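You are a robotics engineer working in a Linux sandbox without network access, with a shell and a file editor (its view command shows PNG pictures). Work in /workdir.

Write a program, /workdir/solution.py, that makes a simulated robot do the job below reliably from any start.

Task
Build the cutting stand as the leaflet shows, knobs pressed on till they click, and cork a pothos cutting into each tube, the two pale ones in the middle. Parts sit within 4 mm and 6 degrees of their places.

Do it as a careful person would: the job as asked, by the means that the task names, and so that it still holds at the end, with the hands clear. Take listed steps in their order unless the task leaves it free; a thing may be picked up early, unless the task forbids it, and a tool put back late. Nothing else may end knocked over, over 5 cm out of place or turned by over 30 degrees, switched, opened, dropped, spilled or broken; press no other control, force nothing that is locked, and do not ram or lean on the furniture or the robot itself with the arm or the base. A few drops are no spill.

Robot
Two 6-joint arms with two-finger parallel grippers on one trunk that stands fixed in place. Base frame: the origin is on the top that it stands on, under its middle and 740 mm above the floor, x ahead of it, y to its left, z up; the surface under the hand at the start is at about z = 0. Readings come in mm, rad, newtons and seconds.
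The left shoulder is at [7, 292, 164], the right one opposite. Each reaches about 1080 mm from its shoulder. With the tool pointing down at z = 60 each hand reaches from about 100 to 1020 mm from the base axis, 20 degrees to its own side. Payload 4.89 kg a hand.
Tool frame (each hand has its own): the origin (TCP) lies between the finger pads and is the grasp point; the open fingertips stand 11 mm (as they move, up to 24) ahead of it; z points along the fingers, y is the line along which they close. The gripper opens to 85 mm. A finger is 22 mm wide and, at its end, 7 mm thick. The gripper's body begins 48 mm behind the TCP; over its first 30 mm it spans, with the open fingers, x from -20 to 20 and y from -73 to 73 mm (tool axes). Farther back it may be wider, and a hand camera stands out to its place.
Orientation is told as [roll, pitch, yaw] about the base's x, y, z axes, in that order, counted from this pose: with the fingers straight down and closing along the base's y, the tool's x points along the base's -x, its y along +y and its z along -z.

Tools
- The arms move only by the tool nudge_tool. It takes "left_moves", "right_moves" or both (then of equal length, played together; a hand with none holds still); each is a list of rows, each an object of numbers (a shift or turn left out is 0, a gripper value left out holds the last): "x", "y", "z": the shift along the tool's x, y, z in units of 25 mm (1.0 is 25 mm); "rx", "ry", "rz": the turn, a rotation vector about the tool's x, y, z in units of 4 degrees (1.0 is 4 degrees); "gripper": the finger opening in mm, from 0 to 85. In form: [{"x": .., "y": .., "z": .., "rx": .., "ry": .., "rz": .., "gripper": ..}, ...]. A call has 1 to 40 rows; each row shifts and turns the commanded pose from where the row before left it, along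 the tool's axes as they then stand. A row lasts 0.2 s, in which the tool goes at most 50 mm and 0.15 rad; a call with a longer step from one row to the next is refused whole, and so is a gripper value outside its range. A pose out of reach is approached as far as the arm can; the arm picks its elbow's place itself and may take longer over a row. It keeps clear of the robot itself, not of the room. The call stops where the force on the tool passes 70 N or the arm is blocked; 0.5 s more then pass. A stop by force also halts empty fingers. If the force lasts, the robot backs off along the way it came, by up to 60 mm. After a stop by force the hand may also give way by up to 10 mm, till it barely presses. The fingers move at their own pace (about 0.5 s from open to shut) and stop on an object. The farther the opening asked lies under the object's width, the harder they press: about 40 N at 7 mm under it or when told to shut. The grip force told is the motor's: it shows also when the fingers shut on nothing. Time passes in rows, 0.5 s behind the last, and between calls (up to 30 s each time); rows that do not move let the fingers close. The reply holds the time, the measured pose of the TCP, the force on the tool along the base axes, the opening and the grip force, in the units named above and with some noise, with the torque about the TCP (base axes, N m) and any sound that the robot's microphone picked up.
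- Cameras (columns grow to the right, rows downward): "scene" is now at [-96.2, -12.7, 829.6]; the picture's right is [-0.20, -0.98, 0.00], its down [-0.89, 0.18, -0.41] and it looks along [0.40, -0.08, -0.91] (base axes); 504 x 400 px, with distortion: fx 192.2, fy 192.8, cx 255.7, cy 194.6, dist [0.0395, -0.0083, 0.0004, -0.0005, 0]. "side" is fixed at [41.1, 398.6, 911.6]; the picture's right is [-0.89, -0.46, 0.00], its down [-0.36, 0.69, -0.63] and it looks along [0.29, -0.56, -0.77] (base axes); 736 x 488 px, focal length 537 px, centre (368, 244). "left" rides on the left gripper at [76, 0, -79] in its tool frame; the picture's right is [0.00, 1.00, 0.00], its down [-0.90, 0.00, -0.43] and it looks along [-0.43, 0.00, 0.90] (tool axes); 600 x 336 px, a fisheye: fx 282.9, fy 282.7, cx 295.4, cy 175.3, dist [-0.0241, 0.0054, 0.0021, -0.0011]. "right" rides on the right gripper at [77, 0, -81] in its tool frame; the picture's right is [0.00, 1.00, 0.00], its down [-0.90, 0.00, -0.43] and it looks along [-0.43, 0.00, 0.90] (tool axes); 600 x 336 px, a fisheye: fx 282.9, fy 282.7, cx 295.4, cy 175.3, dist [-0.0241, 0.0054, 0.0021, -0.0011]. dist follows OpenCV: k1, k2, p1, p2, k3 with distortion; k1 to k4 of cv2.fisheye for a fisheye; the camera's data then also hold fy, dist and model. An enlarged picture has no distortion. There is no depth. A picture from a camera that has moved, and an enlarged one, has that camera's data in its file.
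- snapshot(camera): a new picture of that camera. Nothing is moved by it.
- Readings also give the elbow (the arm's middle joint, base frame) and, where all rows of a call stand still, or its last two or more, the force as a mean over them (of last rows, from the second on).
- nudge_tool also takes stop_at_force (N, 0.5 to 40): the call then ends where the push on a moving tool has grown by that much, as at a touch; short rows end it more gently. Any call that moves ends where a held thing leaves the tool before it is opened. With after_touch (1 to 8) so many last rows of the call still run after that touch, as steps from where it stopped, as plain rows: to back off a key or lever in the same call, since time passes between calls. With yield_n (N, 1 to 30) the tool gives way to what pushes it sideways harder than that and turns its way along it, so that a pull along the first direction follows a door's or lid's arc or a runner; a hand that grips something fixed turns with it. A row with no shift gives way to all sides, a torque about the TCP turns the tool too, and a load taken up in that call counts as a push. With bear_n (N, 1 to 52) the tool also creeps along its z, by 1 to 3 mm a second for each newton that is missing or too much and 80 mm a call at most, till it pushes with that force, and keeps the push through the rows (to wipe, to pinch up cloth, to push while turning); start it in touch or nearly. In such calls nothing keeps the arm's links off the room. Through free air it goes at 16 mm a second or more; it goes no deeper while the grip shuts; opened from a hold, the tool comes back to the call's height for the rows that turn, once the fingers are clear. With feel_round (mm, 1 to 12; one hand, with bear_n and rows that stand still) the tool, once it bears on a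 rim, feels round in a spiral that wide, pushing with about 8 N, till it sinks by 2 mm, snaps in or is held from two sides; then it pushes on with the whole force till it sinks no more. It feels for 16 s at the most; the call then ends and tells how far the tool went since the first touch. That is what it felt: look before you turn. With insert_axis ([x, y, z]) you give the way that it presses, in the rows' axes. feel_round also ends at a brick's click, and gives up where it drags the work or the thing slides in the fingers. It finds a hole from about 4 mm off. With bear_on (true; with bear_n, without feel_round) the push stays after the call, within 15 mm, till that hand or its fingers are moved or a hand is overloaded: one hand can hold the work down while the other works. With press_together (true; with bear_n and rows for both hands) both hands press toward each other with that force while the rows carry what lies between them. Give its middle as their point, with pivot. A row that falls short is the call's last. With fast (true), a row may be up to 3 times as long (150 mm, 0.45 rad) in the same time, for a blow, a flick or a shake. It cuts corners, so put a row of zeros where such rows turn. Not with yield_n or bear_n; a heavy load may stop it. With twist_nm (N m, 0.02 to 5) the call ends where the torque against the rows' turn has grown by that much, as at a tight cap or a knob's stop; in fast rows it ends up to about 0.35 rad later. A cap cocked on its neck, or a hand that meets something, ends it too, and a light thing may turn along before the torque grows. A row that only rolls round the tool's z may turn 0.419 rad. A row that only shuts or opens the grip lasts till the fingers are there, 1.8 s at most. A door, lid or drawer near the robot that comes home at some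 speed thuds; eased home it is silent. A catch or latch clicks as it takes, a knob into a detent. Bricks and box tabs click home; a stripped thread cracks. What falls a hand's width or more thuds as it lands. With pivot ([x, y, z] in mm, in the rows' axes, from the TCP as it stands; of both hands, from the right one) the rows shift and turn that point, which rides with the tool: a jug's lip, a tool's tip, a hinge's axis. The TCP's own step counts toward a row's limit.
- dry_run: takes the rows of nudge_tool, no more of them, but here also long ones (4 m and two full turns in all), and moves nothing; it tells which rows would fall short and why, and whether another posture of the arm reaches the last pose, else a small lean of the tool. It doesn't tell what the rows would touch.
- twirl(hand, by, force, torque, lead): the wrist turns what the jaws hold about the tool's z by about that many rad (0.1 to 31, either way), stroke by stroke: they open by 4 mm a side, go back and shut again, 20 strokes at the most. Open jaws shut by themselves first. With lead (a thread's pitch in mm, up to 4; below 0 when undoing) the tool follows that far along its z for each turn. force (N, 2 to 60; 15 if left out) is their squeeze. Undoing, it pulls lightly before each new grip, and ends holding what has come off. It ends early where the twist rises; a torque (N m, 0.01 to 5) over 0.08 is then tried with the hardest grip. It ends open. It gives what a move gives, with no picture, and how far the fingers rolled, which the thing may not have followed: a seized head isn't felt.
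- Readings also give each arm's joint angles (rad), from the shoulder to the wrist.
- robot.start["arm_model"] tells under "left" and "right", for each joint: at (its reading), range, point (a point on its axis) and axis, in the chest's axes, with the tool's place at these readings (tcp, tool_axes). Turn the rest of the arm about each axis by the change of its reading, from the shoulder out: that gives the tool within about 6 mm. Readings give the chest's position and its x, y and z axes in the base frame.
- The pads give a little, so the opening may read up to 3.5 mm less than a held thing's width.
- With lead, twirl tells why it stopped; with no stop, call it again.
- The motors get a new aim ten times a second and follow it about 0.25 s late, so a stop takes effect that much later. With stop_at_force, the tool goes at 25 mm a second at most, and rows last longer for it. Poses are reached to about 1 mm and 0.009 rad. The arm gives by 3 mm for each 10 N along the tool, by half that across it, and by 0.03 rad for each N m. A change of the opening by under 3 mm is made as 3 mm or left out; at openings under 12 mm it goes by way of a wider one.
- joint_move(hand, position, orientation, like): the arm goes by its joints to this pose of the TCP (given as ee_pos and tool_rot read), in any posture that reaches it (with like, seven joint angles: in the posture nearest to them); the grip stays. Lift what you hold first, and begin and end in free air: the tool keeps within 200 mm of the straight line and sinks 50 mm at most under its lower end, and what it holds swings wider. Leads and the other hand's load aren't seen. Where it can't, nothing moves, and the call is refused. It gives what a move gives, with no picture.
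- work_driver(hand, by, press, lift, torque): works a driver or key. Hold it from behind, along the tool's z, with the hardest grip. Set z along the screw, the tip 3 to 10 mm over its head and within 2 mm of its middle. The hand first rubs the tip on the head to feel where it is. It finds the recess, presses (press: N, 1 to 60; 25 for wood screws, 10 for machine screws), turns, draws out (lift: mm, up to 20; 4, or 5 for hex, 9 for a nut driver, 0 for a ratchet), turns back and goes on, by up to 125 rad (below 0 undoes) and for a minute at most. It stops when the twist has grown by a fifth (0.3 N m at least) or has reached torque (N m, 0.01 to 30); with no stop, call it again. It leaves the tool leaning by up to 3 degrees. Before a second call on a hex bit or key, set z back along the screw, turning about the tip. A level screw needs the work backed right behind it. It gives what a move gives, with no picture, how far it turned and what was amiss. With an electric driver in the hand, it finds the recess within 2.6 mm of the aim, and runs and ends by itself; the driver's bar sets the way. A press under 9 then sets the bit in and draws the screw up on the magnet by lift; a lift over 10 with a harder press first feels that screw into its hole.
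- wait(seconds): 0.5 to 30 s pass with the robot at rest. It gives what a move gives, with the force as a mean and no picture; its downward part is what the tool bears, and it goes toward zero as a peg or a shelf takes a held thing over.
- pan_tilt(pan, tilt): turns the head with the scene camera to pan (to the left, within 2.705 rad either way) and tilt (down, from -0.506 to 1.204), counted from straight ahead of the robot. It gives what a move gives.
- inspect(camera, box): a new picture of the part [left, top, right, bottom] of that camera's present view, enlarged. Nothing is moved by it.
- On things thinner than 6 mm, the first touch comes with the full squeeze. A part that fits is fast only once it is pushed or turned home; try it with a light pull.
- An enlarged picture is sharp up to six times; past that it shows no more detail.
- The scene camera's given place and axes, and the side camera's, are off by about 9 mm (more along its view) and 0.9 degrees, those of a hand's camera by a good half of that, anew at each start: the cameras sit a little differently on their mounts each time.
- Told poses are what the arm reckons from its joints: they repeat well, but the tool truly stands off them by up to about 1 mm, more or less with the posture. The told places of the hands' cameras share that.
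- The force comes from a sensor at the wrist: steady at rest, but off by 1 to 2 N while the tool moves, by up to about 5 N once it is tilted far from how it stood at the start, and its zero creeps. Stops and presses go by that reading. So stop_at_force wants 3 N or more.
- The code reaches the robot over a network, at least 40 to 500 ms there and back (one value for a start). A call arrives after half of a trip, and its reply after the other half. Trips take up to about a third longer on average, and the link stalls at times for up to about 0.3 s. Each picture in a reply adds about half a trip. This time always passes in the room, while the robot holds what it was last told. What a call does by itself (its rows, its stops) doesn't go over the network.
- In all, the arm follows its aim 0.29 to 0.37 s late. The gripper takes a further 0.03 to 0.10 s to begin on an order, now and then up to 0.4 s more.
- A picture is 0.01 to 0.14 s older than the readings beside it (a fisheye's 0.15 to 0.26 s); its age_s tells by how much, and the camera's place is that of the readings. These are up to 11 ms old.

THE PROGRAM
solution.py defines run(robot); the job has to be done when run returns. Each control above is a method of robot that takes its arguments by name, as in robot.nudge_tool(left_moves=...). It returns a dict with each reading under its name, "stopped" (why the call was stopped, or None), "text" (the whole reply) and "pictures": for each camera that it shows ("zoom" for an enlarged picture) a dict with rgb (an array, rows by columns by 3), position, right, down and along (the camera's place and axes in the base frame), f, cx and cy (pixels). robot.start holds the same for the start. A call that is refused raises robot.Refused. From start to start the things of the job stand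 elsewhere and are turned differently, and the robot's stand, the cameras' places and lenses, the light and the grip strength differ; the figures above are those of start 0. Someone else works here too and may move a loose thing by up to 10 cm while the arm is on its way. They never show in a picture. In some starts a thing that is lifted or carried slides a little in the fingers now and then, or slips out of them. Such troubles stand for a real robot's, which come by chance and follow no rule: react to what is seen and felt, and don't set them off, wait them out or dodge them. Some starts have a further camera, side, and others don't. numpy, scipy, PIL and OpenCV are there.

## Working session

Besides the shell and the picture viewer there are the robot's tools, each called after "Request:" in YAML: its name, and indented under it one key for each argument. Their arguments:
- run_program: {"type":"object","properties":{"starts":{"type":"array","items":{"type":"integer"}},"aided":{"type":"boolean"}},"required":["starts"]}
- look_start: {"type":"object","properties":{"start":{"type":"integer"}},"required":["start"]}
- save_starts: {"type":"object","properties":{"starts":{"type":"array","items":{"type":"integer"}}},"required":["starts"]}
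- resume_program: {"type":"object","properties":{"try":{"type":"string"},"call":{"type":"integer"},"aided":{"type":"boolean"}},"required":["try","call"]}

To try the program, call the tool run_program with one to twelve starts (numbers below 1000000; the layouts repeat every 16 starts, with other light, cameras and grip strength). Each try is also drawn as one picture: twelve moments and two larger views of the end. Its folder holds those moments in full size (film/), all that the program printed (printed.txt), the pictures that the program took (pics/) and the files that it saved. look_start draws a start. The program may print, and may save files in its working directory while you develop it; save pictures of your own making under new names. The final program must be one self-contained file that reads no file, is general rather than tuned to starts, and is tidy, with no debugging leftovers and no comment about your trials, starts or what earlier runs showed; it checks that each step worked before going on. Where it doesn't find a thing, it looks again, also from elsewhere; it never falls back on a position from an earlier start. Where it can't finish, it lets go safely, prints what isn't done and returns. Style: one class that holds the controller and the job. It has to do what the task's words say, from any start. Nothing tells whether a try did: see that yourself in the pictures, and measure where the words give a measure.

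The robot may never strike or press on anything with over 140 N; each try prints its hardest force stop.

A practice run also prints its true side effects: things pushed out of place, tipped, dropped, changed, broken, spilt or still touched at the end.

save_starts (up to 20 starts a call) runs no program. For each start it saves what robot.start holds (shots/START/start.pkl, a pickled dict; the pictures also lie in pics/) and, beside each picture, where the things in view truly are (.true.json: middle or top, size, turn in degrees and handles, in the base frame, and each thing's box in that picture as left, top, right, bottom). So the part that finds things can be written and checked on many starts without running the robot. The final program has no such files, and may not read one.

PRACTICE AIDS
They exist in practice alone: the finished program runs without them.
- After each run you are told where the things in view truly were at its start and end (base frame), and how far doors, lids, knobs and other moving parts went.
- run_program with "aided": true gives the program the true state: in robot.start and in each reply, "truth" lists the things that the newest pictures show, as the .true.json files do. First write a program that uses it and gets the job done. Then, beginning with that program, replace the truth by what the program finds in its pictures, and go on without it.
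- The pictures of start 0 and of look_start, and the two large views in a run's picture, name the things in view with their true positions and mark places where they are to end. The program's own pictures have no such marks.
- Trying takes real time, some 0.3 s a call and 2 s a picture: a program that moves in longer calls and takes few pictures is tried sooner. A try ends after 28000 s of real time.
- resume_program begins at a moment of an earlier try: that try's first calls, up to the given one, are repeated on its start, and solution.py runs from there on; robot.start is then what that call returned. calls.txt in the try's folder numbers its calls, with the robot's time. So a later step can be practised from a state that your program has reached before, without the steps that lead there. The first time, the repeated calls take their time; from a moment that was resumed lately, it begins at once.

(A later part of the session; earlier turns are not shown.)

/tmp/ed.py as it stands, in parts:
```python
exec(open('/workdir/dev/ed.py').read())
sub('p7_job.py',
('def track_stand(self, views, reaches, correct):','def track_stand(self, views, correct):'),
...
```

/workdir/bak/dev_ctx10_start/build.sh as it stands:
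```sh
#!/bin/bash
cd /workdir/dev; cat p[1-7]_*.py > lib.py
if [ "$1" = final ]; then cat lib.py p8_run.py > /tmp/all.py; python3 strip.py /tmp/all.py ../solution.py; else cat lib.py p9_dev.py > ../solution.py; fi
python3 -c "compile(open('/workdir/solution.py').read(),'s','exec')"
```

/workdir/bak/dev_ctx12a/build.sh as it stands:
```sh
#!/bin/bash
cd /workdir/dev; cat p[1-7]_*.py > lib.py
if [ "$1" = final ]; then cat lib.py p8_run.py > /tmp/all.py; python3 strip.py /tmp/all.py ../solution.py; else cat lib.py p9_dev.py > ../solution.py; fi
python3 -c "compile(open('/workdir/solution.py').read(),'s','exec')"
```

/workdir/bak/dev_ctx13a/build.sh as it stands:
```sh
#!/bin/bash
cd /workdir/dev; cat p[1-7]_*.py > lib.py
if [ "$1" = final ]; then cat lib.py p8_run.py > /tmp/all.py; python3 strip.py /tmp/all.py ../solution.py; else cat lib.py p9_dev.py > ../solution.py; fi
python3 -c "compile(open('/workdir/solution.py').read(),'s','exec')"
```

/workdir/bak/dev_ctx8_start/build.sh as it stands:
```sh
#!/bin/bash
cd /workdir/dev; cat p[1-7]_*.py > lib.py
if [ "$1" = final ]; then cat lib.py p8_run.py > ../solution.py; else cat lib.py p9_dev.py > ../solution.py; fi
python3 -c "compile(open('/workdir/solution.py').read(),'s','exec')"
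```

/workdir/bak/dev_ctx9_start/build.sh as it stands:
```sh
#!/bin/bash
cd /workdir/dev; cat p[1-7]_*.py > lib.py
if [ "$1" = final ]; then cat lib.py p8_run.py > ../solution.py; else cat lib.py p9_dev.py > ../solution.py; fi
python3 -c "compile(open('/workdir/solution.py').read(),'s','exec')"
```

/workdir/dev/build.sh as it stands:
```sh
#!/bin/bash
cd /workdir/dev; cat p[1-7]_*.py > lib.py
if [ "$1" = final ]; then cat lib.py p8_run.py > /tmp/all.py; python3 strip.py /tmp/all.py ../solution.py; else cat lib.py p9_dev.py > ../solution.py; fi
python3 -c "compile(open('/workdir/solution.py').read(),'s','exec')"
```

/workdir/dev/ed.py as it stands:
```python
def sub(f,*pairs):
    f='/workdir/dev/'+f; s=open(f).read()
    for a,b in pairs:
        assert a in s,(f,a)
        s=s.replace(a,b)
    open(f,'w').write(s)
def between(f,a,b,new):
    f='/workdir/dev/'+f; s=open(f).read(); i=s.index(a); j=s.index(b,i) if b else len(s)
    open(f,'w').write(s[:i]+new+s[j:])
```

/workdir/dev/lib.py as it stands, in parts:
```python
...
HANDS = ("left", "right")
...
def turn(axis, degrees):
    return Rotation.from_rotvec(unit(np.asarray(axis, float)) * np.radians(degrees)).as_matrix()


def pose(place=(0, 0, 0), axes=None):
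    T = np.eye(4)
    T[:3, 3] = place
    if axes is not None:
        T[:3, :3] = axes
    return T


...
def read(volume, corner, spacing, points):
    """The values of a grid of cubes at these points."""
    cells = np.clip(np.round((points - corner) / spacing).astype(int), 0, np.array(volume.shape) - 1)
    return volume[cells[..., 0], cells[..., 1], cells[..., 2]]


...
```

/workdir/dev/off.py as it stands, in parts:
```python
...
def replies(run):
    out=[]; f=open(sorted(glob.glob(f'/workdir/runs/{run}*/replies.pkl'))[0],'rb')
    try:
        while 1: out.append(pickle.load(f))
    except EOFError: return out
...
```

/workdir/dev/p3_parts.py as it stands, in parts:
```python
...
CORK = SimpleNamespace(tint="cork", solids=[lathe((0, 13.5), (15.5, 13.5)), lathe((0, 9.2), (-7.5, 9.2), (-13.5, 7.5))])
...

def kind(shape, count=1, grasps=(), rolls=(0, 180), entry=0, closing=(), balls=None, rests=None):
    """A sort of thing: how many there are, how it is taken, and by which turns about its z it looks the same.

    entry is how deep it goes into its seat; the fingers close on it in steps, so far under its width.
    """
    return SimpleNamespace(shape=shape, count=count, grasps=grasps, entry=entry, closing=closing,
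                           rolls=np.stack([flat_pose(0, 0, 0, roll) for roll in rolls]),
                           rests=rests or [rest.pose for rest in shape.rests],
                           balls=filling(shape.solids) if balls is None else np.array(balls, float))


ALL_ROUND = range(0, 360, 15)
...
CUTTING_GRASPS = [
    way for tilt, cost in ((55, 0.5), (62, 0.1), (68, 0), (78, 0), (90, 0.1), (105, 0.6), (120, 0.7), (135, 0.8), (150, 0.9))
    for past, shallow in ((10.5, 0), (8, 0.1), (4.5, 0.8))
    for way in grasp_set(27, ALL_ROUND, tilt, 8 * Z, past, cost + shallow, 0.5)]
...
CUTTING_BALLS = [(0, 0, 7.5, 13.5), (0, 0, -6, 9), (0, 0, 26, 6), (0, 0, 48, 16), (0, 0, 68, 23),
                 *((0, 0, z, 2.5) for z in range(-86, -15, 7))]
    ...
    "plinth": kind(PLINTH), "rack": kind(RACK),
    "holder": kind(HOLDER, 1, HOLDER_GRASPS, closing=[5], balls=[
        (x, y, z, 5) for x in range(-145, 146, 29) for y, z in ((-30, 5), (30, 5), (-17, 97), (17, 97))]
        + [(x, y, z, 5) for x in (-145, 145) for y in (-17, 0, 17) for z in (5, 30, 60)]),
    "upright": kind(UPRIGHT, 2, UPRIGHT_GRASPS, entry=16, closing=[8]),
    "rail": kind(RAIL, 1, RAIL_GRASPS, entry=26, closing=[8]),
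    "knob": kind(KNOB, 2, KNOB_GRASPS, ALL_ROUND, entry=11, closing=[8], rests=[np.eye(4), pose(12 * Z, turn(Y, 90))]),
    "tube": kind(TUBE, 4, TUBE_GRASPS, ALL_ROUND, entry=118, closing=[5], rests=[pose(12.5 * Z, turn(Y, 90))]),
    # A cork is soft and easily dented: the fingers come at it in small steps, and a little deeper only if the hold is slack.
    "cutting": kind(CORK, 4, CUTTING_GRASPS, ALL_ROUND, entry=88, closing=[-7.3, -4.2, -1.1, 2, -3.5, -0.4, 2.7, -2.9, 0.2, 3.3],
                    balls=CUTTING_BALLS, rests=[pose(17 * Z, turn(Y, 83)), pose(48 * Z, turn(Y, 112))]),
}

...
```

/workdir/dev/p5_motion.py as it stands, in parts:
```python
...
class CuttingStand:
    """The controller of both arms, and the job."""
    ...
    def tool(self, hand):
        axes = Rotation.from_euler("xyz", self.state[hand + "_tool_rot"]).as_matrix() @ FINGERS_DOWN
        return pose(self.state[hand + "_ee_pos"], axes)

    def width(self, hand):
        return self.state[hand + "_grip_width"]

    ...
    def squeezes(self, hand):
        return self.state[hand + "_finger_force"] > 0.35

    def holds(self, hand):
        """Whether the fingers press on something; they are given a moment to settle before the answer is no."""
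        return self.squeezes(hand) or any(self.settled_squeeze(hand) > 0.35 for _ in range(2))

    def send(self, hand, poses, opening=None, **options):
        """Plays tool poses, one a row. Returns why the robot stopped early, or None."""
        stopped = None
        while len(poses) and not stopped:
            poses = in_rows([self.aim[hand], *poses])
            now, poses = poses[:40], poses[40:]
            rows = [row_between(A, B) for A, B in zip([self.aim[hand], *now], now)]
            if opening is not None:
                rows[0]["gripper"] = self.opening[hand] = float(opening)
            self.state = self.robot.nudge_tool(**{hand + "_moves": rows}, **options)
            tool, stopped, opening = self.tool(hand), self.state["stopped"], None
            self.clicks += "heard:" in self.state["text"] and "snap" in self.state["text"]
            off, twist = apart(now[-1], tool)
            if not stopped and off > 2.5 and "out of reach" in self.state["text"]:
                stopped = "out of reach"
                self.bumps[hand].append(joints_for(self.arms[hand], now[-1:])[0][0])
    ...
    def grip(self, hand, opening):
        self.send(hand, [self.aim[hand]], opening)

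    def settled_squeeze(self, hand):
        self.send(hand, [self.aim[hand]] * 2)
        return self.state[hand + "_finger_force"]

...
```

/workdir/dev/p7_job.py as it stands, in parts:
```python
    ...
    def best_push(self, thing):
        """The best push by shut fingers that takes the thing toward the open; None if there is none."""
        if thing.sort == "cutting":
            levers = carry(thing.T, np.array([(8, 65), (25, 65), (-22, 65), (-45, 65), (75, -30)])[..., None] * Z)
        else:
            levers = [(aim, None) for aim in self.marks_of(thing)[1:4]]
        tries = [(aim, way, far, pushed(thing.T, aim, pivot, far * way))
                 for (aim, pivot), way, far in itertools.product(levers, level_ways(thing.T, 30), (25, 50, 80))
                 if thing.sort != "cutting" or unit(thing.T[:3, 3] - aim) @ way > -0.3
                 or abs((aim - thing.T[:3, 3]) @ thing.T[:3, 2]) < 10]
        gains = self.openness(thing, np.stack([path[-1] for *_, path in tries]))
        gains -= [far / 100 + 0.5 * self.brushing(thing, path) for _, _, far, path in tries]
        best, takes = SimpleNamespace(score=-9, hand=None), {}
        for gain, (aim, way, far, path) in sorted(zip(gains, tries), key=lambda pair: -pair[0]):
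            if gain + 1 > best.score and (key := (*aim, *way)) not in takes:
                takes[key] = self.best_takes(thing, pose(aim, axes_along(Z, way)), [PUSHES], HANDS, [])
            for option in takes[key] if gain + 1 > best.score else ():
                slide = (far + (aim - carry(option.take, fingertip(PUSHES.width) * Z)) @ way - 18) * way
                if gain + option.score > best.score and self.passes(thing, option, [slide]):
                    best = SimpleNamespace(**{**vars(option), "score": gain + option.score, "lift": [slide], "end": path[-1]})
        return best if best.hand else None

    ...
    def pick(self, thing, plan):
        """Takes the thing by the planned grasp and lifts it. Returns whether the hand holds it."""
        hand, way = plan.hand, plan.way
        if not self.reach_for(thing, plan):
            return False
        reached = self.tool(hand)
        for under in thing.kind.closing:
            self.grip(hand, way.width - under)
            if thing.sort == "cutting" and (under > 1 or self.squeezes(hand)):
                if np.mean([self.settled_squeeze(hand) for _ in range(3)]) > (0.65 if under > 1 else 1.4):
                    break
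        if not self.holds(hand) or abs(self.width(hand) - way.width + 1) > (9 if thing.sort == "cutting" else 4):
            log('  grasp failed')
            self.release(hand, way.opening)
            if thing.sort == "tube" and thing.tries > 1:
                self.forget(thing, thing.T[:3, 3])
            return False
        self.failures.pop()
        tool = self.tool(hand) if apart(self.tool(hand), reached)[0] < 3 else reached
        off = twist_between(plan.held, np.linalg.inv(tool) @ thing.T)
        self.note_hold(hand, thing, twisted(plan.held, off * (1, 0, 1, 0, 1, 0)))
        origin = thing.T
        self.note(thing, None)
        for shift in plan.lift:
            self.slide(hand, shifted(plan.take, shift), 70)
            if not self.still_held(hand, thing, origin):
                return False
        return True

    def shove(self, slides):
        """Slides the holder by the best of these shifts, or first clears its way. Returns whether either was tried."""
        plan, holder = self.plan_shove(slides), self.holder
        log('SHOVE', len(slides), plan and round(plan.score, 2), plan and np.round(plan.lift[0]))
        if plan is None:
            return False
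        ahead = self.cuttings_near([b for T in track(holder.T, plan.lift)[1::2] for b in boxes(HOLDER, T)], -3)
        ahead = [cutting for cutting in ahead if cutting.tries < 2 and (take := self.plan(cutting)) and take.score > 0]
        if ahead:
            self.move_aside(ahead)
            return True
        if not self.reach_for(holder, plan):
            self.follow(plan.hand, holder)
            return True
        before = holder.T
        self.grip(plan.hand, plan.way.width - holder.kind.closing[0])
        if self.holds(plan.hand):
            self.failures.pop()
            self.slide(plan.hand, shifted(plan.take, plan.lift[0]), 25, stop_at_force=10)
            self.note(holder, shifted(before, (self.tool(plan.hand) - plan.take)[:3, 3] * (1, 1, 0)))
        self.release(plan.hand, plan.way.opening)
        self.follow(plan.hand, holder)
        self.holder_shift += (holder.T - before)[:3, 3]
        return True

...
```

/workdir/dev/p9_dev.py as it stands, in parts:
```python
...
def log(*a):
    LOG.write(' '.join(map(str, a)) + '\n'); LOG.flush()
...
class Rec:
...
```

```bash
cd /workdir && cat runs/065_start82/log.txt | cut -c1-100 | paste - - 
```

```text
start 28.1 0.0	gap 2.2 w0 28.1 g 25.9   1.5 25.5/0.5 25.5/0.4 25.5/0.5 25.5/0.6 mean 0.5
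gap 2.2 w0 27.4 g 25.2   1.5 25.1/1.2 25.1/1.2 25.1/0.8 25.1/1.0 mean 1.0	gap 2.2 w0 27.7 g 25.5   1.6 25.1/1.6 25.1/1.1 25.1/1.2 25.1/1.1 mean 1.1
gap 2.2 w0 28.1 g 25.9   1.6 25.5/0.6 25.5/1.4 25.5/1.3 25.5/0.7 mean 1.1	gap 2.2 w0 28.5 g 26.3   1.5 25.5/0.9 25.5/0.9 25.5/0.3 25.5/0.9 mean 0.7
gap 2.2 w0 28.5 g 26.3   0.9 25.8/1.2 25.5/0.4 25.5/0.7 25.5/0.8 mean 0.6	gap 2.2 w0 27.7 g 25.5   1.5 25.1/1.3 25.1/0.8 25.1/1.1 25.1/1.1 mean 1.0
gap 2.2 w0 28.1 g 25.9   1.6 25.5/0.9 25.1/0.6 25.1/0.7 25.1/0.7 mean 0.7	gap 2.2 w0 28.5 g 26.3   1.5 25.5/0.9 25.5/0.9 25.5/0.6 25.5/0.1 mean 0.5
gap 2.2 w0 27.7 g 25.5   1.6 25.1/1.5 25.1/1.5 25.1/1.3 25.1/0.9 mean 1.2	gap 2.2 w0 28.1 g 25.9   1.6 25.1/0.7 25.1/1.2 25.1/1.2 25.1/1.0 mean 1.1
gap 2.2 w0 28.1 g 25.9   1.5 25.5/1.0 25.5/1.0 25.5/0.8 25.5/0.6 mean 0.8	gap 2.2 w0 27.4 g 25.2   0.9 25.1/2.4 24.7/0.9 24.7/1.3 24.7/1.9 mean 1.4
gap 2.2 w0 27.7 g 25.5   1.6 25.1/0.7 25.1/1.2 25.1/0.5 25.1/0.8 mean 0.8	gap 2.2 w0 28.1 g 25.9   1.6 25.5/1.5 25.5/0.8 25.5/0.9 25.5/0.9 mean 0.9
gap 2.2 w0 28.5 g 26.3   1.0 25.8/0.5 25.5/1.4 25.5/0.8 25.5/0.7 mean 1.0	gap 2.2 w0 28.5 g 26.3   1.5 25.8/0.9 25.8/0.8 25.8/0.3 25.8/0.3 mean 0.5
gap 2.2 w0 27.7 g 25.5   0.9 25.5/2.0 25.1/1.0 25.1/1.0 25.1/1.4 mean 1.1	gap 2.2 w0 28.1 g 25.9   1.6 25.5/0.8 25.5/1.1 25.5/1.5 25.5/1.1 mean 1.2
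gap 2.2 w0 28.5 g 26.3   1.5 25.5/1.2 25.5/0.5 25.5/0.4 25.5/0.7 mean 0.5	gap 2.2 w0 27.7 g 25.5   1.5 25.1/1.4 25.1/1.3 25.1/1.2 25.1/1.5 mean 1.3
gap 2.2 w0 28.1 g 25.9   0.9 25.5/2.2 25.1/1.3 25.1/0.9 25.1/1.4 mean 1.2	gap 2.2 w0 28.1 g 25.9   1.5 25.5/0.8 25.5/0.7 25.5/1.3 25.5/0.7 mean 0.9
gap 2.2 w0 28.5 g 26.3   1.5 25.8/1.1 25.5/0.8 25.5/0.6 25.5/0.1 mean 0.5	gap 2.2 w0 27.7 g 25.5   1.6 25.1/1.0 25.1/0.8 25.1/0.7 25.1/1.3 mean 0.9
gap 2.2 w0 28.1 g 25.9   1.5 25.5/1.1 25.5/1.0 25.5/0.9 25.1/1.2 mean 1.0	gap 2.2 w0 28.1 g 25.9   1.5 25.5/1.0 25.5/1.0 25.5/0.5 25.5/0.2 mean 0.6
gap 2.2 w0 28.5 g 26.3   1.5 25.5/0.6 25.5/0.8 25.5/0.4 25.5/0.7 mean 0.6	gap 2.2 w0 27.7 g 25.5   1.0 25.1/1.7 25.1/1.5 25.1/0.7 25.1/1.2 mean 1.1
gap 2.2 w0 28.1 g 25.9   1.5 25.5/0.5 25.5/0.8 25.5/1.0 25.5/1.2 mean 1.0	gap 2.2 w0 28.1 g 25.9   0.9 25.5/1.5 25.5/0.6 25.5/1.2 25.5/0.8 mean 0.9
gap 2.2 w0 28.5 g 26.3   1.6 25.8/0.8 25.5/0.6 25.5/0.4 25.5/1.1 mean 0.7	gap 2.2 w0 27.7 g 25.5   0.9 25.5/2.3 25.1/1.0 25.1/1.5 25.1/1.1 mean 1.2
gap 2.2 w0 28.1 g 25.9   0.9 25.5/1.5 25.5/1.0 25.5/0.9 25.5/1.1 mean 1.0	gap 2.2 w0 28.5 g 26.3   0.9 25.5/1.1 25.5/0.4 25.5/0.9 25.5/0.4 mean 0.6
gap 2.2 w0 28.5 g 26.3   1.5 25.8/0.7 25.5/0.6 25.5/0.6 25.5/0.5 mean 0.6	gap 2.2 w0 27.7 g 25.5   1.6 25.1/1.2 25.1/1.2 25.1/0.8 25.1/1.3 mean 1.1
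gap 2.2 w0 28.1 g 25.9   1.5 25.5/1.0 25.5/0.6 25.5/1.0 25.5/0.8 mean 0.8	gap 2.2 w0 28.5 g 26.3   1.6 25.5/0.7 25.5/0.5 25.5/0.2 25.5/0.9 mean 0.5
gap 2.2 w0 27.7 g 25.5   1.6 25.1/0.7 25.1/0.9 25.1/1.7 25.1/1.2 mean 1.3	gap 2.2 w0 27.0 g 24.8 L 1.4 25.1/0.4 25.1/0.7 25.1/0.7 25.1/1.0 mean 0.8
gap 2.2 w0 27.4 g 25.2 L 1.4 25.8/0.0 25.8/0.1 25.8/0.5 25.8/0.9 mean 0.5	gap 2.2 w0 27.7 g 25.5   1.5 25.1/1.4 25.1/1.1 25.1/1.3 25.1/0.6 mean 1.0
gap 2.2 w0 27.4 g 25.2 L 1.4 25.5/1.1 25.5/0.9 25.5/0.5 25.5/1.0 mean 0.8	gap 2.2 w0 27.4 g 25.2 L 1.4 25.5/2.3 25.1/0.7 25.1/0.9 25.1/0.8 mean 0.8
gap 2.2 w0 27.4 g 25.2 L 1.4 25.8/0.0 25.8/0.8 25.8/0.8 25.8/0.5 mean 0.7	gap 2.2 w0 27.7 g 25.5   1.6 25.1/1.1 25.1/1.2 25.1/1.1 25.1/1.2 mean 1.2
gap 2.2 w0 27.4 g 25.2 L 1.4 25.5/1.5 25.1/1.0 25.1/0.7 25.1/1.4 mean 1.0	gap 2.2 w0 28.1 g 25.9   1.5 25.5/1.2 25.5/1.0 25.5/0.7 25.5/0.2 mean 0.6
gap 2.2 w0 27.4 g 25.2   1.5 25.1/1.4 24.7/1.0 24.7/1.7 24.7/0.9 mean 1.2	gap 2.2 w0 27.0 g 24.8 L 1.5 25.1/1.6 25.1/1.1 25.1/1.5 25.1/1.2 mean 1.3
gap 2.2 w0 28.1 g 25.9   1.5 25.5/0.8 25.1/0.7 25.1/1.3 25.1/0.7 mean 0.9	gap 2.2 w0 27.4 g 25.2   1.5 24.7/1.5 24.7/1.7 24.7/1.3 24.7/1.7 mean 1.6
gap 2.2 w0 27.7 g 25.5   1.0 25.1/2.4 25.1/1.3 25.1/0.9 25.1/0.9 mean 1.0	gap 2.2 w0 27.0 g 24.8   1.5 24.7/2.1 24.7/1.7 24.7/1.8 24.7/1.6 mean 1.7
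gap 2.2 w0 27.7 g 25.5   1.5 25.1/1.0 25.1/1.3 25.1/0.9 25.1/1.2 mean 1.1	gap 2.2 w0 27.7 g 25.5   1.5 25.1/1.0 25.1/1.3 25.1/1.1 25.1/0.6 mean 1.0
gap 2.2 w0 27.4 g 25.2 L 1.4 25.8/0.5 25.8/0.7 25.8/0.1 25.8/0.2 mean 0.3	gap 2.2 w0 27.0 g 24.8   1.5 24.7/2.3 24.7/2.3 24.7/2.0 24.7/1.4 mean 1.9
gap 2.2 w0 27.4 g 25.2   1.5 25.1/1.4 24.7/1.5 24.7/1.2 24.7/1.4 mean 1.4	gap 2.2 w0 27.7 g 25.5   0.9 25.5/2.2 25.1/0.7 25.1/1.1 25.1/1.4 mean 1.1
gap 2.2 w0 27.4 g 25.2   1.5 24.7/2.6 24.7/1.8 24.7/1.9 24.7/1.3 mean 1.7	gap 2.2 w0 27.7 g 25.5   1.0 25.1/2.6 25.1/1.2 25.1/1.7 25.1/1.1 mean 1.3
gap 2.2 w0 28.1 g 25.9   1.5 25.5/1.4 25.1/1.7 25.1/0.8 25.1/0.8 mean 1.1	gap 2.2 w0 27.4 g 25.2 L 1.4 35.0/0.0 25.5/0.7 25.5/0.8 25.5/0.9 mean 0.8
gap 1.9 w0 27.4 g 25.5   1.6 25.1/1.2 25.1/1.5 25.1/0.9 25.1/1.3 mean 1.2	gap 1.9 w0 27.7 g 25.8   1.5 25.1/0.7 25.1/0.7 25.1/1.0 25.1/0.7 mean 0.8
gap 1.9 w0 28.1 g 26.2   1.5 25.5/1.3 25.5/0.7 25.5/0.3 25.5/1.6 mean 0.9	gap 1.9 w0 28.5 g 26.6   1.0 28.5/0.1 28.5/0.0 28.5/0.1 28.5/0.1 mean 0.1
gap 1.9 w0 28.5 g 26.6   0.9 28.5/0.0 28.5/0.1 28.5/0.0 28.5/0.1 mean 0.1	gap 1.9 w0 28.5 g 26.6   1.0 28.5/0.0 28.5/0.0 28.5/0.0 28.5/0.0 mean 0.0
gap 1.9 w0 27.4 g 25.5   1.0 27.4/0.0 27.4/0.0 27.4/0.0 27.4/0.0 mean 0.0	gap 1.9 w0 28.5 g 26.6   0.9 28.5/0.0 28.5/0.0 28.5/0.0 28.5/0.1 mean 0.0
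gap 1.9 w0 28.5 g 26.6   0.9 28.5/0.0 28.5/0.0 28.5/0.0 28.5/0.0 mean 0.0	gap 1.9 w0 27.4 g 25.5   1.0 27.4/0.1 27.4/0.0 27.4/0.1 27.4/0.1 mean 0.1
gap 3.4 w0 28.5 g 25.1 L 1.8 25.5/0.5 25.5/0.3 25.5/0.5 25.5/1.1 mean 0.6	gap 3.4 w0 28.5 g 25.1   1.6 25.8/0.9 25.5/0.0 25.5/0.2 25.5/0.8 mean 0.3
gap 3.4 w0 27.7 g 24.3 L 1.7 24.3/0.9 24.7/0.4 24.3/0.9 24.7/1.1 mean 0.8	gap 3.4 w0 28.5 g 25.1   0.9 25.5/0.0 25.5/0.7 25.5/0.4 25.5/0.6 mean 0.6
gap 3.4 w0 27.7 g 24.3   1.6 24.7/1.3 24.7/0.4 24.7/1.2 24.7/0.6 mean 0.7	gap 3.4 w0 27.7 g 24.3 L 1.5 24.3/0.8 24.3/0.6 24.3/1.1 24.3/0.6 mean 0.8
gap 3.4 w0 28.5 g 25.1   1.0 25.5/0.5 25.5/0.4 25.5/0.2 25.5/0.8 mean 0.5	gap 3.4 w0 27.4 g 24.0 L 1.6 27.7/0.1 24.7/0.3 24.7/0.4 24.7/0.3 mean 0.3
gap 3.4 w0 27.7 g 24.3 L 1.5 24.7/0.4 24.7/0.2 24.7/0.2 24.7/0.9 mean 0.4	gap 3.4 w0 27.7 g 24.3 L 1.5 27.7/0.0 24.3/0.0 24.3/0.7 24.3/0.3 mean 0.3
real 790 cpu 2 peakMB 93	
```

```bash
cd /workdir && cat > /tmp/e.py <<'EOF'
exec(open('dev/ed.py').read())
sub('p7_job.py',
('''        for under in thing.kind.closing:
            self.grip(hand, way.width - under)
            if thing.sort == "cutting" and (under > 1 or self.squeezes(hand)):
                if np.mean([self.settled_squeeze(hand) for _ in range(3)]) > (0.65 if under > 1 else 1.4):
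                    break
''','''        if thing.sort == "cutting":
            self.pinch(hand, way.width)
        else:
            self.grip(hand, way.width - thing.kind.closing)
'''),
('plan.way.width - holder.kind.closing[0]','plan.way.width - holder.kind.closing'))
sub('p5_motion.py',
('''        return self.state[hand + "_finger_force"]

''','''        return self.state[hand + "_finger_force"]

    def pinch(self, hand, width):
        """Closes lightly on something soft of this width, and a little deeper each time that the hold is slack.

        Jaws that end short of their order squeeze hard. So the last order is only 2.25 mm under the present opening:
        they make it as their least step of 3 mm, and end beyond it.
        """
        def squeeze():
            return np.mean([self.settled_squeeze(hand) for _ in range(3)])

        for spare in (1.0, 0.9, 0.6, 0.3, 0.0, -0.4):
            for more in (6.3, 3.15, 0):
                self.grip(hand, width + spare + more)
                if self.squeezes(hand) and squeeze() > 1.4:
                    return
            self.grip(hand, self.width(hand) - 2.25)
            if squeeze() > 0.7:
                return

'''))
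sub('p3_parts.py',
('entry=0, closing=(), balls','entry=0, closing=0, balls'),
('the fingers close on it in steps, so far under its width.','the fingers close on it to so far under its width.'),
('HOLDER_GRASPS, closing=[5]','HOLDER_GRASPS, closing=5'),
('entry=16, closing=[8]','entry=16, closing=8'),('entry=26, closing=[8]','entry=26, closing=8'),
('entry=11, closing=[8]','entry=11, closing=8'),('entry=118, closing=[5]','entry=118, closing=5'),
('''    # A cork is soft and easily dented: the fingers come at it in small steps, and a little deeper only if the hold is slack.
    "cutting": kind(CORK, 4, CUTTING_GRASPS, ALL_ROUND, entry=88, closing=[-7.3, -4.2, -1.1, 2, -3.5, -0.4, 2.7, -2.9, 0.2, 3.3],
                    balls=CUTTING_BALLS, rests=[pose(17 * Z, turn(Y, 83)), pose(48 * Z, turn(Y, 112))]),
''','''    "cutting": kind(CORK, 4, CUTTING_GRASPS, ALL_ROUND, entry=88, balls=CUTTING_BALLS,
                    rests=[pose(17 * Z, turn(Y, 83)), pose(48 * Z, turn(Y, 112))]),
'''))
EOF
python /tmp/e.py; grep -n closing dev/p*.py | cut -c1-140
cat > dev/script.py <<'EOF'
job=CuttingStand.__new__(CuttingStand); job.robot=Rec(robot,0); job.state=robot.start
job.aim={h:job.tool(h) for h in HANDS}; job.opening={h:85.0 for h in HANDS}; job.clicks=0; job.bumps={h:[] for h in HANDS}
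hand=min(HANDS,key=job.width)
for i in range(30):
    job.grip(hand,36+i%3*0.4); n=job.robot.n
    job.pinch(hand,27)
    log('PINCH',i,job.robot.n-n,job.width(hand),round(np.mean([job.settled_squeeze(hand) for _ in range(2)]),2))
job.grip(hand,40)
EOF
dev/build.sh
```

```text
dev/p3_parts.py:154:def kind(shape, count=1, grasps=(), rolls=(0, 180), entry=0, closing=0, balls=None, rests=None):
dev/p3_parts.py:159:    return SimpleNamespace(shape=shape, count=count, grasps=grasps, entry=entry, closing=closing,
dev/p3_parts.py:201:    "holder": kind(HOLDER, 1, HOLDER_GRASPS, closing=5, balls=[
dev/p3_parts.py:204:    "upright": kind(UPRIGHT, 2, UPRIGHT_GRASPS, entry=16, closing=8),
dev/p3_parts.py:205:    "rail": kind(RAIL, 1, RAIL_GRASPS, entry=26, closing=8),
dev/p3_parts.py:206:    "knob": kind(KNOB, 2, KNOB_GRASPS, ALL_ROUND, entry=11, closing=8, rests=[np.eye(4), pose(12 * Z, turn(Y, 90))]),
dev/p3_parts.py:207:    "tube": kind(TUBE, 4, TUBE_GRASPS, ALL_ROUND, entry=118, closing=5, rests=[pose(12.5 * Z, turn(Y, 90))]),
dev/p7_job.py:236:            self.grip(hand, way.width - thing.kind.closing)
dev/p7_job.py:270:        self.grip(plan.hand, plan.way.width - holder.kind.closing)
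```

Request:
resume_program:
  try: "058_start73"
  call: 345

```text
start 73: the program ran to its end; ended at 1184 s after 336 calls; force stops 0; side effects: none; picture: runs/066_start73/film.png
truly, at the start (base frame, mm): stand plinth middle [327.0, -16.0, 14.0], turned -93.0 degrees; wooden upright middle [441.0, 92.0, 9.0], turned 87.0 degrees; wooden upright middle [430.0, -99.0, 9.0], turned -90.0 degrees; tube rail middle [180.0, -23.0, 8.0], turned -81.0 degrees; glass tube middle [244.0, 247.0, 79.0], turned 83.0 degrees; glass tube middle [300.0, 239.0, 79.0], turned 83.0 degrees; glass tube middle [355.0, 232.0, 79.0], turned 83.0 degrees; glass tube middle [411.0, 225.0, 79.0], turned 83.0 degrees; dark pothos cutting middle [296.0, -382.0, 14.0], turned -85.0 degrees; pale pothos cutting middle [275.0, -257.0, 101.0], turned 179.0 degrees; pale pothos cutting middle [395.0, -347.0, 12.0], turned -103.0 degrees; dark pothos cutting middle [387.0, -408.0, 14.0], turned 61.0 degrees; brass knob middle [95.0, -108.0, 12.0], turned -138.0 degrees; brass knob middle [97.0, 224.0, 12.0], turned -49.0 degrees; cutting stand leaflet middle [583.0, 6.0, 133.0], turned -91.0 degrees; cutting holder middle [316.0, -257.0, 51.0], turned -90.0 degrees
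truly, at the end (base frame, mm): stand plinth middle [327.0, -16.0, 14.0], turned -93.0 degrees; wooden upright middle [319.0, -171.0, 76.0], turned -93.0 degrees; wooden upright middle [336.0, 139.0, 76.0], turned 87.0 degrees; tube rail middle [328.0, -16.0, 121.0], turned -93.0 degrees; glass tube middle [333.0, 82.0, 83.0], turned 56.0 degrees; glass tube middle [329.0, 18.0, 83.0], turned 56.0 degrees; glass tube middle [324.0, -49.0, 83.0], turned 42.0 degrees; glass tube middle [323.0, -115.0, 83.0], turned 42.0 degrees; dark pothos cutting middle [333.0, 82.0, 159.0], turned -127.0 degrees; pale pothos cutting middle [275.0, -257.0, 101.0], turned 179.0 degrees; pale pothos cutting middle [391.0, -348.0, 11.0], turned -103.0 degrees; dark pothos cutting middle [389.0, -405.0, 14.0], turned 61.0 degrees; brass knob middle [319.0, -171.0, 141.0], turned -171.0 degrees; brass knob middle [336.0, 139.0, 140.0], turned -20.0 degrees; cutting holder middle [316.0, -257.0, 51.0], turned -90.0 degrees; cutting stand leaflet middle [583.0, 6.0, 133.0], turned -91.0 degrees
```

```bash
cd /workdir && python - <<'EOF'
import pickle
f=open('runs/066_start73/replies.pkl','rb'); line=[]
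while True:
    try: n,name,k,rep=pickle.load(f)
    except Exception: break
    rows=k['left_moves']
    if 'gripper' in rows[0]:
        g=rows[0]['gripper']
        if g>35.5: print(' '.join(line)); line=[]; continue
        line.append('%.1f>%.1f%s'%(g,rep['left_grip_width'],'L'*bool(rep['stopped'])))
    else: line.append('[%.1f]'%rep['left_finger_force'])
EOF
```

```text
34.3>33.2 31.1>30.5 28.0>27.2 24.9>24.8 [1.3] [1.0] [1.3] [1.5] [1.2]
34.3>33.5 31.1>30.8 28.0>27.5 25.2>25.2 [1.7] [1.1] [1.1] [1.4] [0.9]
34.3>34.0 31.1>30.8 28.0>28.0 25.8>25.2 [0.6] [1.1] [1.1] [0.5] [1.0]
34.3>36.0 31.1>31.2 28.0>28.0 25.8>25.5 [0.6] [0.5] [0.7] 34.2>34.5 31.0>31.2 27.9>28.5 26.2>25.5 [1.0] [0.8] [0.7] [0.7] [0.5]
34.3>33.5 31.1>30.5 28.0>27.5 25.2>24.8 [0.5] [0.7] [1.2] [1.4] [1.6]
34.3>33.5 31.1>30.8 28.0>27.5 25.2>25.2 [0.8] [1.1] [1.1] [0.8] [1.4]
34.3>36.0 31.1>31.2 28.0>28.0 25.8>25.2 [1.0] [0.9] [0.8] [0.5] [0.8]
34.3>33.2 31.1>30.5 28.0>27.2 24.9>24.8 [1.9] [1.2] [1.9] [1.4] [1.5]
34.3>33.5 31.1>30.5 28.0>27.5 25.2>24.8 [1.3] [1.4] [1.4] [1.6] [1.4]
34.3>36.0 31.1>30.8 28.0>28.0 25.8>25.2 [1.3] [1.3] [0.6] [0.7] [1.0]
34.3>36.0 31.1>31.2 28.0>28.0 25.8>25.5 [0.5] [0.6] [0.9] 34.2>34.5 31.0>31.2 27.9>28.5 26.2>25.5 [0.8] [0.7] [0.7] [1.1] [0.6]
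34.3>33.5 31.1>30.5 28.0>27.5 25.2>24.8 [0.9] [1.2] [1.1] [1.6] [1.3]
34.3>35.5 31.1>30.8 28.0>27.5 25.2>25.2 [1.6] [1.4] [1.3] [0.9] [0.9]
34.3>36.0 31.1>31.2 28.0>28.0 25.8>25.2 [1.2] [0.4] [1.0] [1.2] [0.9]
34.3>34.5 31.1>31.2 28.0>28.5 26.2>25.5 [1.0] [0.5] [0.9] [0.5] [0.7]
34.3>33.5 31.1>30.5 28.0>27.5 25.2>24.8 [1.1] [1.0] [1.5] [1.0] [1.3]
34.3>33.5 31.1>30.8 28.0>27.5 25.2>25.2 [1.4] [0.5] [1.6] [0.8] [1.4]
34.3>34.0 31.1>30.8 28.0>28.0 25.8>25.2 [0.8] [0.6] [0.8] [0.8] [0.6]
34.3>36.5 31.1>31.2 28.0>28.5 26.2>25.5 [0.8] [0.6] [0.7] 34.2>34.5 31.0>31.2 27.9>28.5 26.2>25.5 [0.8] [0.7] [0.4] 33.9>33.5 30.8>30.5 27.6>27.5 25.2>25.2 [1.0] [1.1] [1.0] [1.1] [1.1]
34.3>34.0 31.1>30.8 28.0>28.0 25.8>25.2 [0.6] [0.9] [0.7] [0.9] [0.7]
34.3>34.0 31.1>31.2 28.0>28.0 25.8>25.2 [0.8] [0.9] [0.7] [1.1] [1.5]
34.3>33.2 31.1>30.5 28.0>27.2 24.9>24.8 [1.3] [1.5] [1.2] [1.1] [1.6]
34.3>33.5 31.1>30.8 28.0>27.5 25.2>25.2 [1.3] [0.9] [1.1] [1.2] [0.7]
34.3>34.0 31.1>30.8 28.0>28.0 25.8>25.2 [1.2] [0.7] [1.7] [0.9] [1.0]
34.3>36.0 31.1>31.2 28.0>28.0 25.8>25.5 [1.0] [0.4] [1.0] [1.1] [0.8]
34.3>33.2 31.1>30.5 28.0>27.2 24.9>24.8 [1.4] [1.6] [1.1] [1.1] [1.5]
34.3>33.5 31.1>30.8 28.0>27.5 25.2>25.2 [1.3] [0.8] [1.4] [1.8] [1.6]
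34.3>36.0 31.1>30.8 28.0>28.0 25.8>25.2 [0.7] [0.8] [1.0] [0.7] [0.7]
34.3>36.0 31.1>31.2 28.0>28.0 25.8>25.5 [0.9] [1.1] [1.0] [0.4] [0.6]
34.3>34.5 31.1>31.2 28.0>28.5 26.2>25.5 [0.9] [0.5] [0.6] 34.2>34.5 31.0>31.5 27.9>27.5 25.2>24.8 [1.1] [1.4] [1.6] [1.2] [1.0]
```

```bash
cd /workdir && echo "CuttingStand(Rec(robot,0)).work()" > dev/script.py && dev/build.sh && cp -r dev bak/dev_ctx15a; df -h /workdir | tail -1; du -sh runs
```

```text
/dev/vda        252G   29G   53G  35% /
26G	runs
```

Request:
run_program:
  starts: [128,129,132,133,134,135]

```text
start 128: the program ran to its end; ended at 1338 s after 518 calls; force stops 0; side effects: none; picture: runs/067_start128/film.png
truly, at the start (base frame, mm): stand plinth middle [336.0, -36.0, 14.0], turned -89.0 degrees; wooden upright middle [422.0, -4.0, 9.0], turned 91.0 degrees; wooden upright middle [464.0, -182.0, 9.0], turned -126.0 degrees; tube rail middle [235.0, -57.0, 8.0], turned -88.0 degrees; glass tube middle [238.0, 207.0, 79.0], turned 91.0 degrees; glass tube middle [294.0, 208.0, 79.0], turned 91.0 degrees; glass tube middle [350.0, 209.0, 79.0], turned 91.0 degrees; glass tube middle [406.0, 210.0, 79.0], turned 91.0 degrees; dark pothos cutting middle [194.0, -364.0, 94.0], turned -144.0 degrees; pale pothos cutting middle [351.0, -456.0, 20.0], turned 104.0 degrees; pale pothos cutting middle [446.0, -486.0, 12.0], turned -24.0 degrees; dark pothos cutting middle [457.0, -282.0, 25.0], turned -18.0 degrees; brass knob middle [61.0, 91.0, 12.0], turned -89.0 degrees; brass knob middle [163.0, -32.0, 12.0], turned 65.0 degrees; cutting stand leaflet middle [634.0, -115.0, 133.0], turned -92.0 degrees; cutting holder middle [346.0, -322.0, 51.0], turned -88.0 degrees
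truly, at the end (base frame, mm): stand plinth middle [336.0, -36.0, 14.0], turned -89.0 degrees; wooden upright middle [334.0, 118.0, 76.0], turned 91.0 degrees; wooden upright middle [338.0, -192.0, 76.0], turned -89.0 degrees; tube rail middle [336.0, -36.0, 121.0], turned -89.0 degrees; glass tube middle [338.0, -135.0, 83.0], turned 63.0 degrees; glass tube middle [337.0, -69.0, 83.0], turned 61.0 degrees; glass tube middle [335.0, -3.0, 83.0], turned 61.0 degrees; glass tube middle [335.0, 62.0, 83.0], turned 61.0 degrees; dark pothos cutting middle [338.0, -134.0, 159.0], turned -55.0 degrees; pale pothos cutting middle [330.0, -3.0, 154.0], turned 176.0 degrees; pale pothos cutting middle [334.0, -74.0, 154.0], turned -118.0 degrees; dark pothos cutting middle [335.0, 62.0, 159.0], turned -134.0 degrees; brass knob middle [334.0, 118.0, 140.0], turned -42.0 degrees; brass knob middle [338.0, -192.0, 140.0], turned 66.0 degrees

start 129: the program ran to its end; ended at 2185 s after 771 calls; force stops 0; side effects: none; picture: runs/067_start129/film.png
truly, at the start (base frame, mm): stand plinth middle [360.0, -61.0, 14.0], turned -88.0 degrees; wooden upright middle [457.0, 76.0, 9.0], turned 94.0 degrees; wooden upright middle [459.0, -173.0, 9.0], turned -101.0 degrees; tube rail middle [229.0, -70.0, 8.0], turned -89.0 degrees; glass tube middle [209.0, 183.0, 79.0], turned 90.0 degrees; glass tube middle [265.0, 184.0, 79.0], turned 90.0 degrees; glass tube middle [321.0, 184.0, 79.0], turned 90.0 degrees; glass tube middle [377.0, 184.0, 79.0], turned 90.0 degrees; dark pothos cutting middle [303.0, -261.0, 15.0], turned 82.0 degrees; pale pothos cutting middle [225.0, -372.0, 19.0], turned 24.0 degrees; pale pothos cutting middle [457.0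, -321.0, 101.0], turned -172.0 degrees; dark pothos cutting middle [568.0, -301.0, 14.0], turned -131.0 degrees; brass knob middle [101.0, 106.0, 12.0], turned 169.0 degrees; brass knob middle [156.0, 42.0, 12.0], turned 129.0 degrees; cutting stand leaflet middle [630.0, -38.0, 133.0], turned -90.0 degrees; cutting holder middle [354.0, -320.0, 51.0], turned -90.0 degrees
truly, at the end (base frame, mm): stand plinth middle [360.0, -61.0, 14.0], turned -88.0 degrees; wooden upright middle [355.0, 94.0, 76.0], turned 92.0 degrees; wooden upright middle [365.0, -216.0, 76.0], turned -88.0 degrees; tube rail middle [360.0, -61.0, 121.0], turned -88.0 degrees; glass tube middle [363.0, -159.0, 83.0], turned 63.0 degrees; glass tube middle [360.0, -94.0, 83.0], turned 62.0 degrees; glass tube middle [359.0, -27.0, 83.0], turned 77.0 degrees; glass tube middle [357.0, 37.0, 83.0], turned 77.0 degrees; dark pothos cutting middle [356.0, 37.0, 159.0], turned 51.0 degrees; pale pothos cutting middle [355.0, -96.0, 154.0], turned -168.0 degrees; pale pothos cutting middle [362.0, -32.0, 154.0], turned -48.0 degrees; dark pothos cutting middle [363.0, -159.0, 159.0], turned -124.0 degrees; brass knob middle [355.0, 94.0, 140.0], turned -158.0 degrees; brass knob middle [365.0, -216.0, 140.0], turned 89.0 degrees

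start 132: the program ran to its end; ended at 1325 s after 531 calls; force stops 0; side effects: none; picture: runs/067_start132/film.png
truly, at the start (base frame, mm): stand plinth middle [346.0, 52.0, 14.0], turned -94.0 degrees; wooden upright middle [457.0, 191.0, 9.0], turned 96.0 degrees; wooden upright middle [471.0, -41.0, 9.0], turned -92.0 degrees; tube rail middle [229.0, 9.0, 8.0], turned -89.0 degrees; glass tube middle [266.0, 348.0, 79.0], turned 88.0 degrees; glass tube middle [322.0, 347.0, 79.0], turned 88.0 degrees; glass tube middle [378.0, 345.0, 79.0], turned 88.0 degrees; glass tube middle [434.0, 343.0, 79.0], turned 88.0 degrees; dark pothos cutting middle [153.0, -123.0, 14.0], turned -133.0 degrees; pale pothos cutting middle [114.0, 23.0, 33.0], turned 48.0 degrees; pale pothos cutting middle [626.0, -215.0, 12.0], turned -6.0 degrees; dark pothos cutting middle [357.0, -277.0, 21.0], turned -151.0 degrees; brass knob middle [91.0, 25.0, 12.0], turned 49.0 degrees; brass knob middle [88.0, 195.0, 12.0], turned 147.0 degrees; board stack leaflet middle [628.0, 610.0, 133.0], turned -90.0 degrees; spacer batten middle [496.0, 530.0, 10.0], turned -180.0 degrees
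truly, at the end (base frame, mm): stand plinth middle [346.0, 52.0, 14.0], turned -94.0 degrees; wooden upright middle [336.0, -103.0, 76.0], turned -93.0 degrees; wooden upright middle [356.0, 207.0, 76.0], turned 86.0 degrees; tube rail middle [346.0, 52.0, 121.0], turned -93.0 degrees; glass tube middle [352.0, 151.0, 83.0], turned 42.0 degrees; glass tube middle [347.0, 85.0, 83.0], turned 42.0 degrees; glass tube middle [344.0, 18.0, 83.0], turned 41.0 degrees; glass tube middle [340.0, -46.0, 83.0], turned 27.0 degrees; dark pothos cutting middle [352.0, 151.0, 159.0], turned 47.0 degrees; pale pothos cutting middle [352.0, 88.0, 154.0], turned 39.0 degrees; pale pothos cutting middle [347.0, 24.0, 154.0], turned 70.0 degrees; dark pothos cutting middle [340.0, -47.0, 159.0], turned -134.0 degrees; brass knob middle [356.0, 207.0, 140.0], turned 106.0 degrees; brass knob middle [336.0, -103.0, 140.0], turned 159.0 degrees

start 133: the program ran to its end; ended at 1547 s after 567 calls; force stops 0; side effects: none; picture: runs/067_start133/film.png
truly, at the start (base frame, mm): stand plinth middle [359.0, 38.0, 14.0], turned -92.0 degrees; wooden upright middle [457.0, 126.0, 9.0], turned 78.0 degrees; wooden upright middle [468.0, -29.0, 9.0], turned -83.0 degrees; tube rail middle [252.0, 51.0, 8.0], turned -86.0 degrees; glass tube middle [339.0, 330.0, 79.0], turned 95.0 degrees; glass tube middle [395.0, 333.0, 79.0], turned 92.0 degrees; glass tube middle [451.0, 335.0, 79.0], turned 92.0 degrees; glass tube middle [507.0, 338.0, 79.0], turned 92.0 degrees; dark pothos cutting middle [11.0, -146.0, 14.0], turned -74.0 degrees; pale pothos cutting middle [247.0, -229.0, 101.0], turned 168.0 degrees; pale pothos cutting middle [430.0, -387.0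, 12.0], turned -166.0 degrees; dark pothos cutting middle [170.0, 20.0, 14.0], turned 29.0 degrees; brass knob middle [191.0, 260.0, 12.0], turned -50.0 degrees; brass knob middle [36.0, 123.0, 12.0], turned 33.0 degrees; cutting holder middle [287.0, -237.0, 51.0], turned -101.0 degrees; cutting stand leaflet middle [608.0, -23.0, 133.0], turned -90.0 degrees
truly, at the end (base frame, mm): stand plinth middle [359.0, 38.0, 14.0], turned -92.0 degrees; wooden upright middle [365.0, 193.0, 76.0], turned 88.0 degrees; wooden upright middle [353.0, -117.0, 76.0], turned -92.0 degrees; tube rail middle [359.0, 39.0, 121.0], turned -92.0 degrees; glass tube middle [354.0, -60.0, 83.0], turned 45.0 degrees; glass tube middle [358.0, 6.0, 83.0], turned 42.0 degrees; glass tube middle [360.0, 72.0, 83.0], turned 56.0 degrees; glass tube middle [363.0, 138.0, 83.0], turned 57.0 degrees; dark pothos cutting middle [363.0, 137.0, 159.0], turned -130.0 degrees; pale pothos cutting middle [362.0, 66.0, 154.0], turned -74.0 degrees; pale pothos cutting middle [359.0, 0.0, 154.0], turned -80.0 degrees; dark pothos cutting middle [355.0, -60.0, 159.0], turned -54.0 degrees; brass knob middle [365.0, 193.0, 140.0], turned -51.0 degrees; brass knob middle [353.0, -117.0, 140.0], turned 47.0 degrees

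start 134: the program ran to its end; ended at 1446 s after 549 calls; force stops 0; side effects: none; picture: runs/067_start134/film.png
truly, at the start (base frame, mm): stand plinth middle [368.0, -77.0, 14.0], turned -90.0 degrees; wooden upright middle [490.0, 39.0, 9.0], turned 91.0 degrees; wooden upright middle [473.0, -107.0, 9.0], turned -88.0 degrees; tube rail middle [221.0, -21.0, 8.0], turned -83.0 degrees; glass tube middle [312.0, 195.0, 79.0], turned 89.0 degrees; glass tube middle [368.0, 194.0, 79.0], turned 89.0 degrees; glass tube middle [424.0, 193.0, 79.0], turned 89.0 degrees; glass tube middle [480.0, 191.0, 79.0], turned 89.0 degrees; dark pothos cutting middle [153.0, -11.0, 19.0], turned -115.0 degrees; pale pothos cutting middle [358.0, -154.0, 36.0], turned -78.0 degrees; pale pothos cutting middle [483.0, -331.0, 101.0], turned -158.0 degrees; dark pothos cutting middle [192.0, -271.0, 14.0], turned 125.0 degrees; brass knob middle [224.0, 226.0, 12.0], turned -137.0 degrees; brass knob middle [107.0, -109.0, 12.0], turned -120.0 degrees; cutting stand leaflet middle [628.0, -60.0, 133.0], turned -90.0 degrees; board stack leaflet middle [628.0, 510.0, 133.0], turned -90.0 degrees
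truly, at the end (base frame, mm): stand plinth middle [368.0, -77.0, 14.0], turned -90.0 degrees; wooden upright middle [367.0, -232.0, 76.0], turned -90.0 degrees; wooden upright middle [370.0, 78.0, 76.0], turned 90.0 degrees; tube rail middle [369.0, -77.0, 121.0], turned -91.0 degrees; glass tube middle [368.0, -175.0, 83.0], turned 59.0 degrees; glass tube middle [367.0, -109.0, 83.0], turned 59.0 degrees; glass tube middle [369.0, -43.0, 83.0], turned 59.0 degrees; glass tube middle [369.0, 21.0, 83.0], turned 59.0 degrees; dark pothos cutting middle [368.0, -175.0, 159.0], turned -131.0 degrees; pale pothos cutting middle [368.0, -38.0, 154.0], turned 104.0 degrees; pale pothos cutting middle [371.0, -105.0, 154.0], turned 64.0 degrees; dark pothos cutting middle [369.0, 21.0, 159.0], turned 49.0 degrees; brass knob middle [370.0, 78.0, 140.0], turned -156.0 degrees; brass knob middle [367.0, -232.0, 140.0], turned -165.0 degrees

start 135: the program ran to its end; ended at 3348 s after 1261 calls; force stops 0; side effects: none; picture: runs/067_start135/film.png
truly, at the start (base frame, mm): stand plinth middle [335.0, 19.0, 14.0], turned -87.0 degrees; wooden upright middle [467.0, 133.0, 9.0], turned 87.0 degrees; wooden upright middle [467.0, -56.0, 9.0], turned -96.0 degrees; tube rail middle [168.0, 72.0, 8.0], turned 102.0 degrees; glass tube middle [304.0, 277.0, 79.0], turned 93.0 degrees; glass tube middle [360.0, 280.0, 79.0], turned 93.0 degrees; glass tube middle [416.0, 283.0, 79.0], turned 93.0 degrees; glass tube middle [472.0, 286.0, 79.0], turned 93.0 degrees; dark pothos cutting middle [123.0, 87.0, 19.0], turned -114.0 degrees; pale pothos cutting middle [201.0, -110.0, 28.0], turned -103.0 degrees; pale pothos cutting middle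 [404.0, -233.0, 101.0], turned -156.0 degrees; dark pothos cutting middle [448.0, -341.0, 14.0], turned 128.0 degrees; brass knob middle [186.0, 358.0, 12.0], turned 96.0 degrees; brass knob middle [240.0, 355.0, 12.0], turned -135.0 degrees; board stack leaflet middle [628.0, 610.0, 133.0], turned -90.0 degrees; cutting stand leaflet middle [624.0, 34.0, 133.0], turned -91.0 degrees
truly, at the end (base frame, mm): stand plinth middle [335.0, 19.0, 14.0], turned -87.0 degrees; wooden upright middle [344.0, -136.0, 76.0], turned -87.0 degrees; wooden upright middle [325.0, 174.0, 76.0], turned 93.0 degrees; tube rail middle [335.0, 19.0, 121.0], turned 93.0 degrees; glass tube middle [340.0, -79.0, 83.0], turned 47.0 degrees; glass tube middle [336.0, -14.0, 83.0], turned 48.0 degrees; glass tube middle [333.0, 52.0, 83.0], turned 63.0 degrees; glass tube middle [329.0, 118.0, 83.0], turned 63.0 degrees; dark pothos cutting middle [329.0, 118.0, 159.0], turned -104.0 degrees; pale pothos cutting middle [329.0, 49.0, 154.0], turned -151.0 degrees; pale pothos cutting middle [341.0, -16.0, 154.0], turned -28.0 degrees; dark pothos cutting middle [336.0, -60.0, 197.0], turned 15.0 degrees; brass knob middle [325.0, 174.0, 140.0], turned 147.0 degrees; brass knob middle [344.0, -136.0, 140.0], turned 168.0 degrees
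Not done: the dark cutting, -99 mm from the plinth's middle.
```

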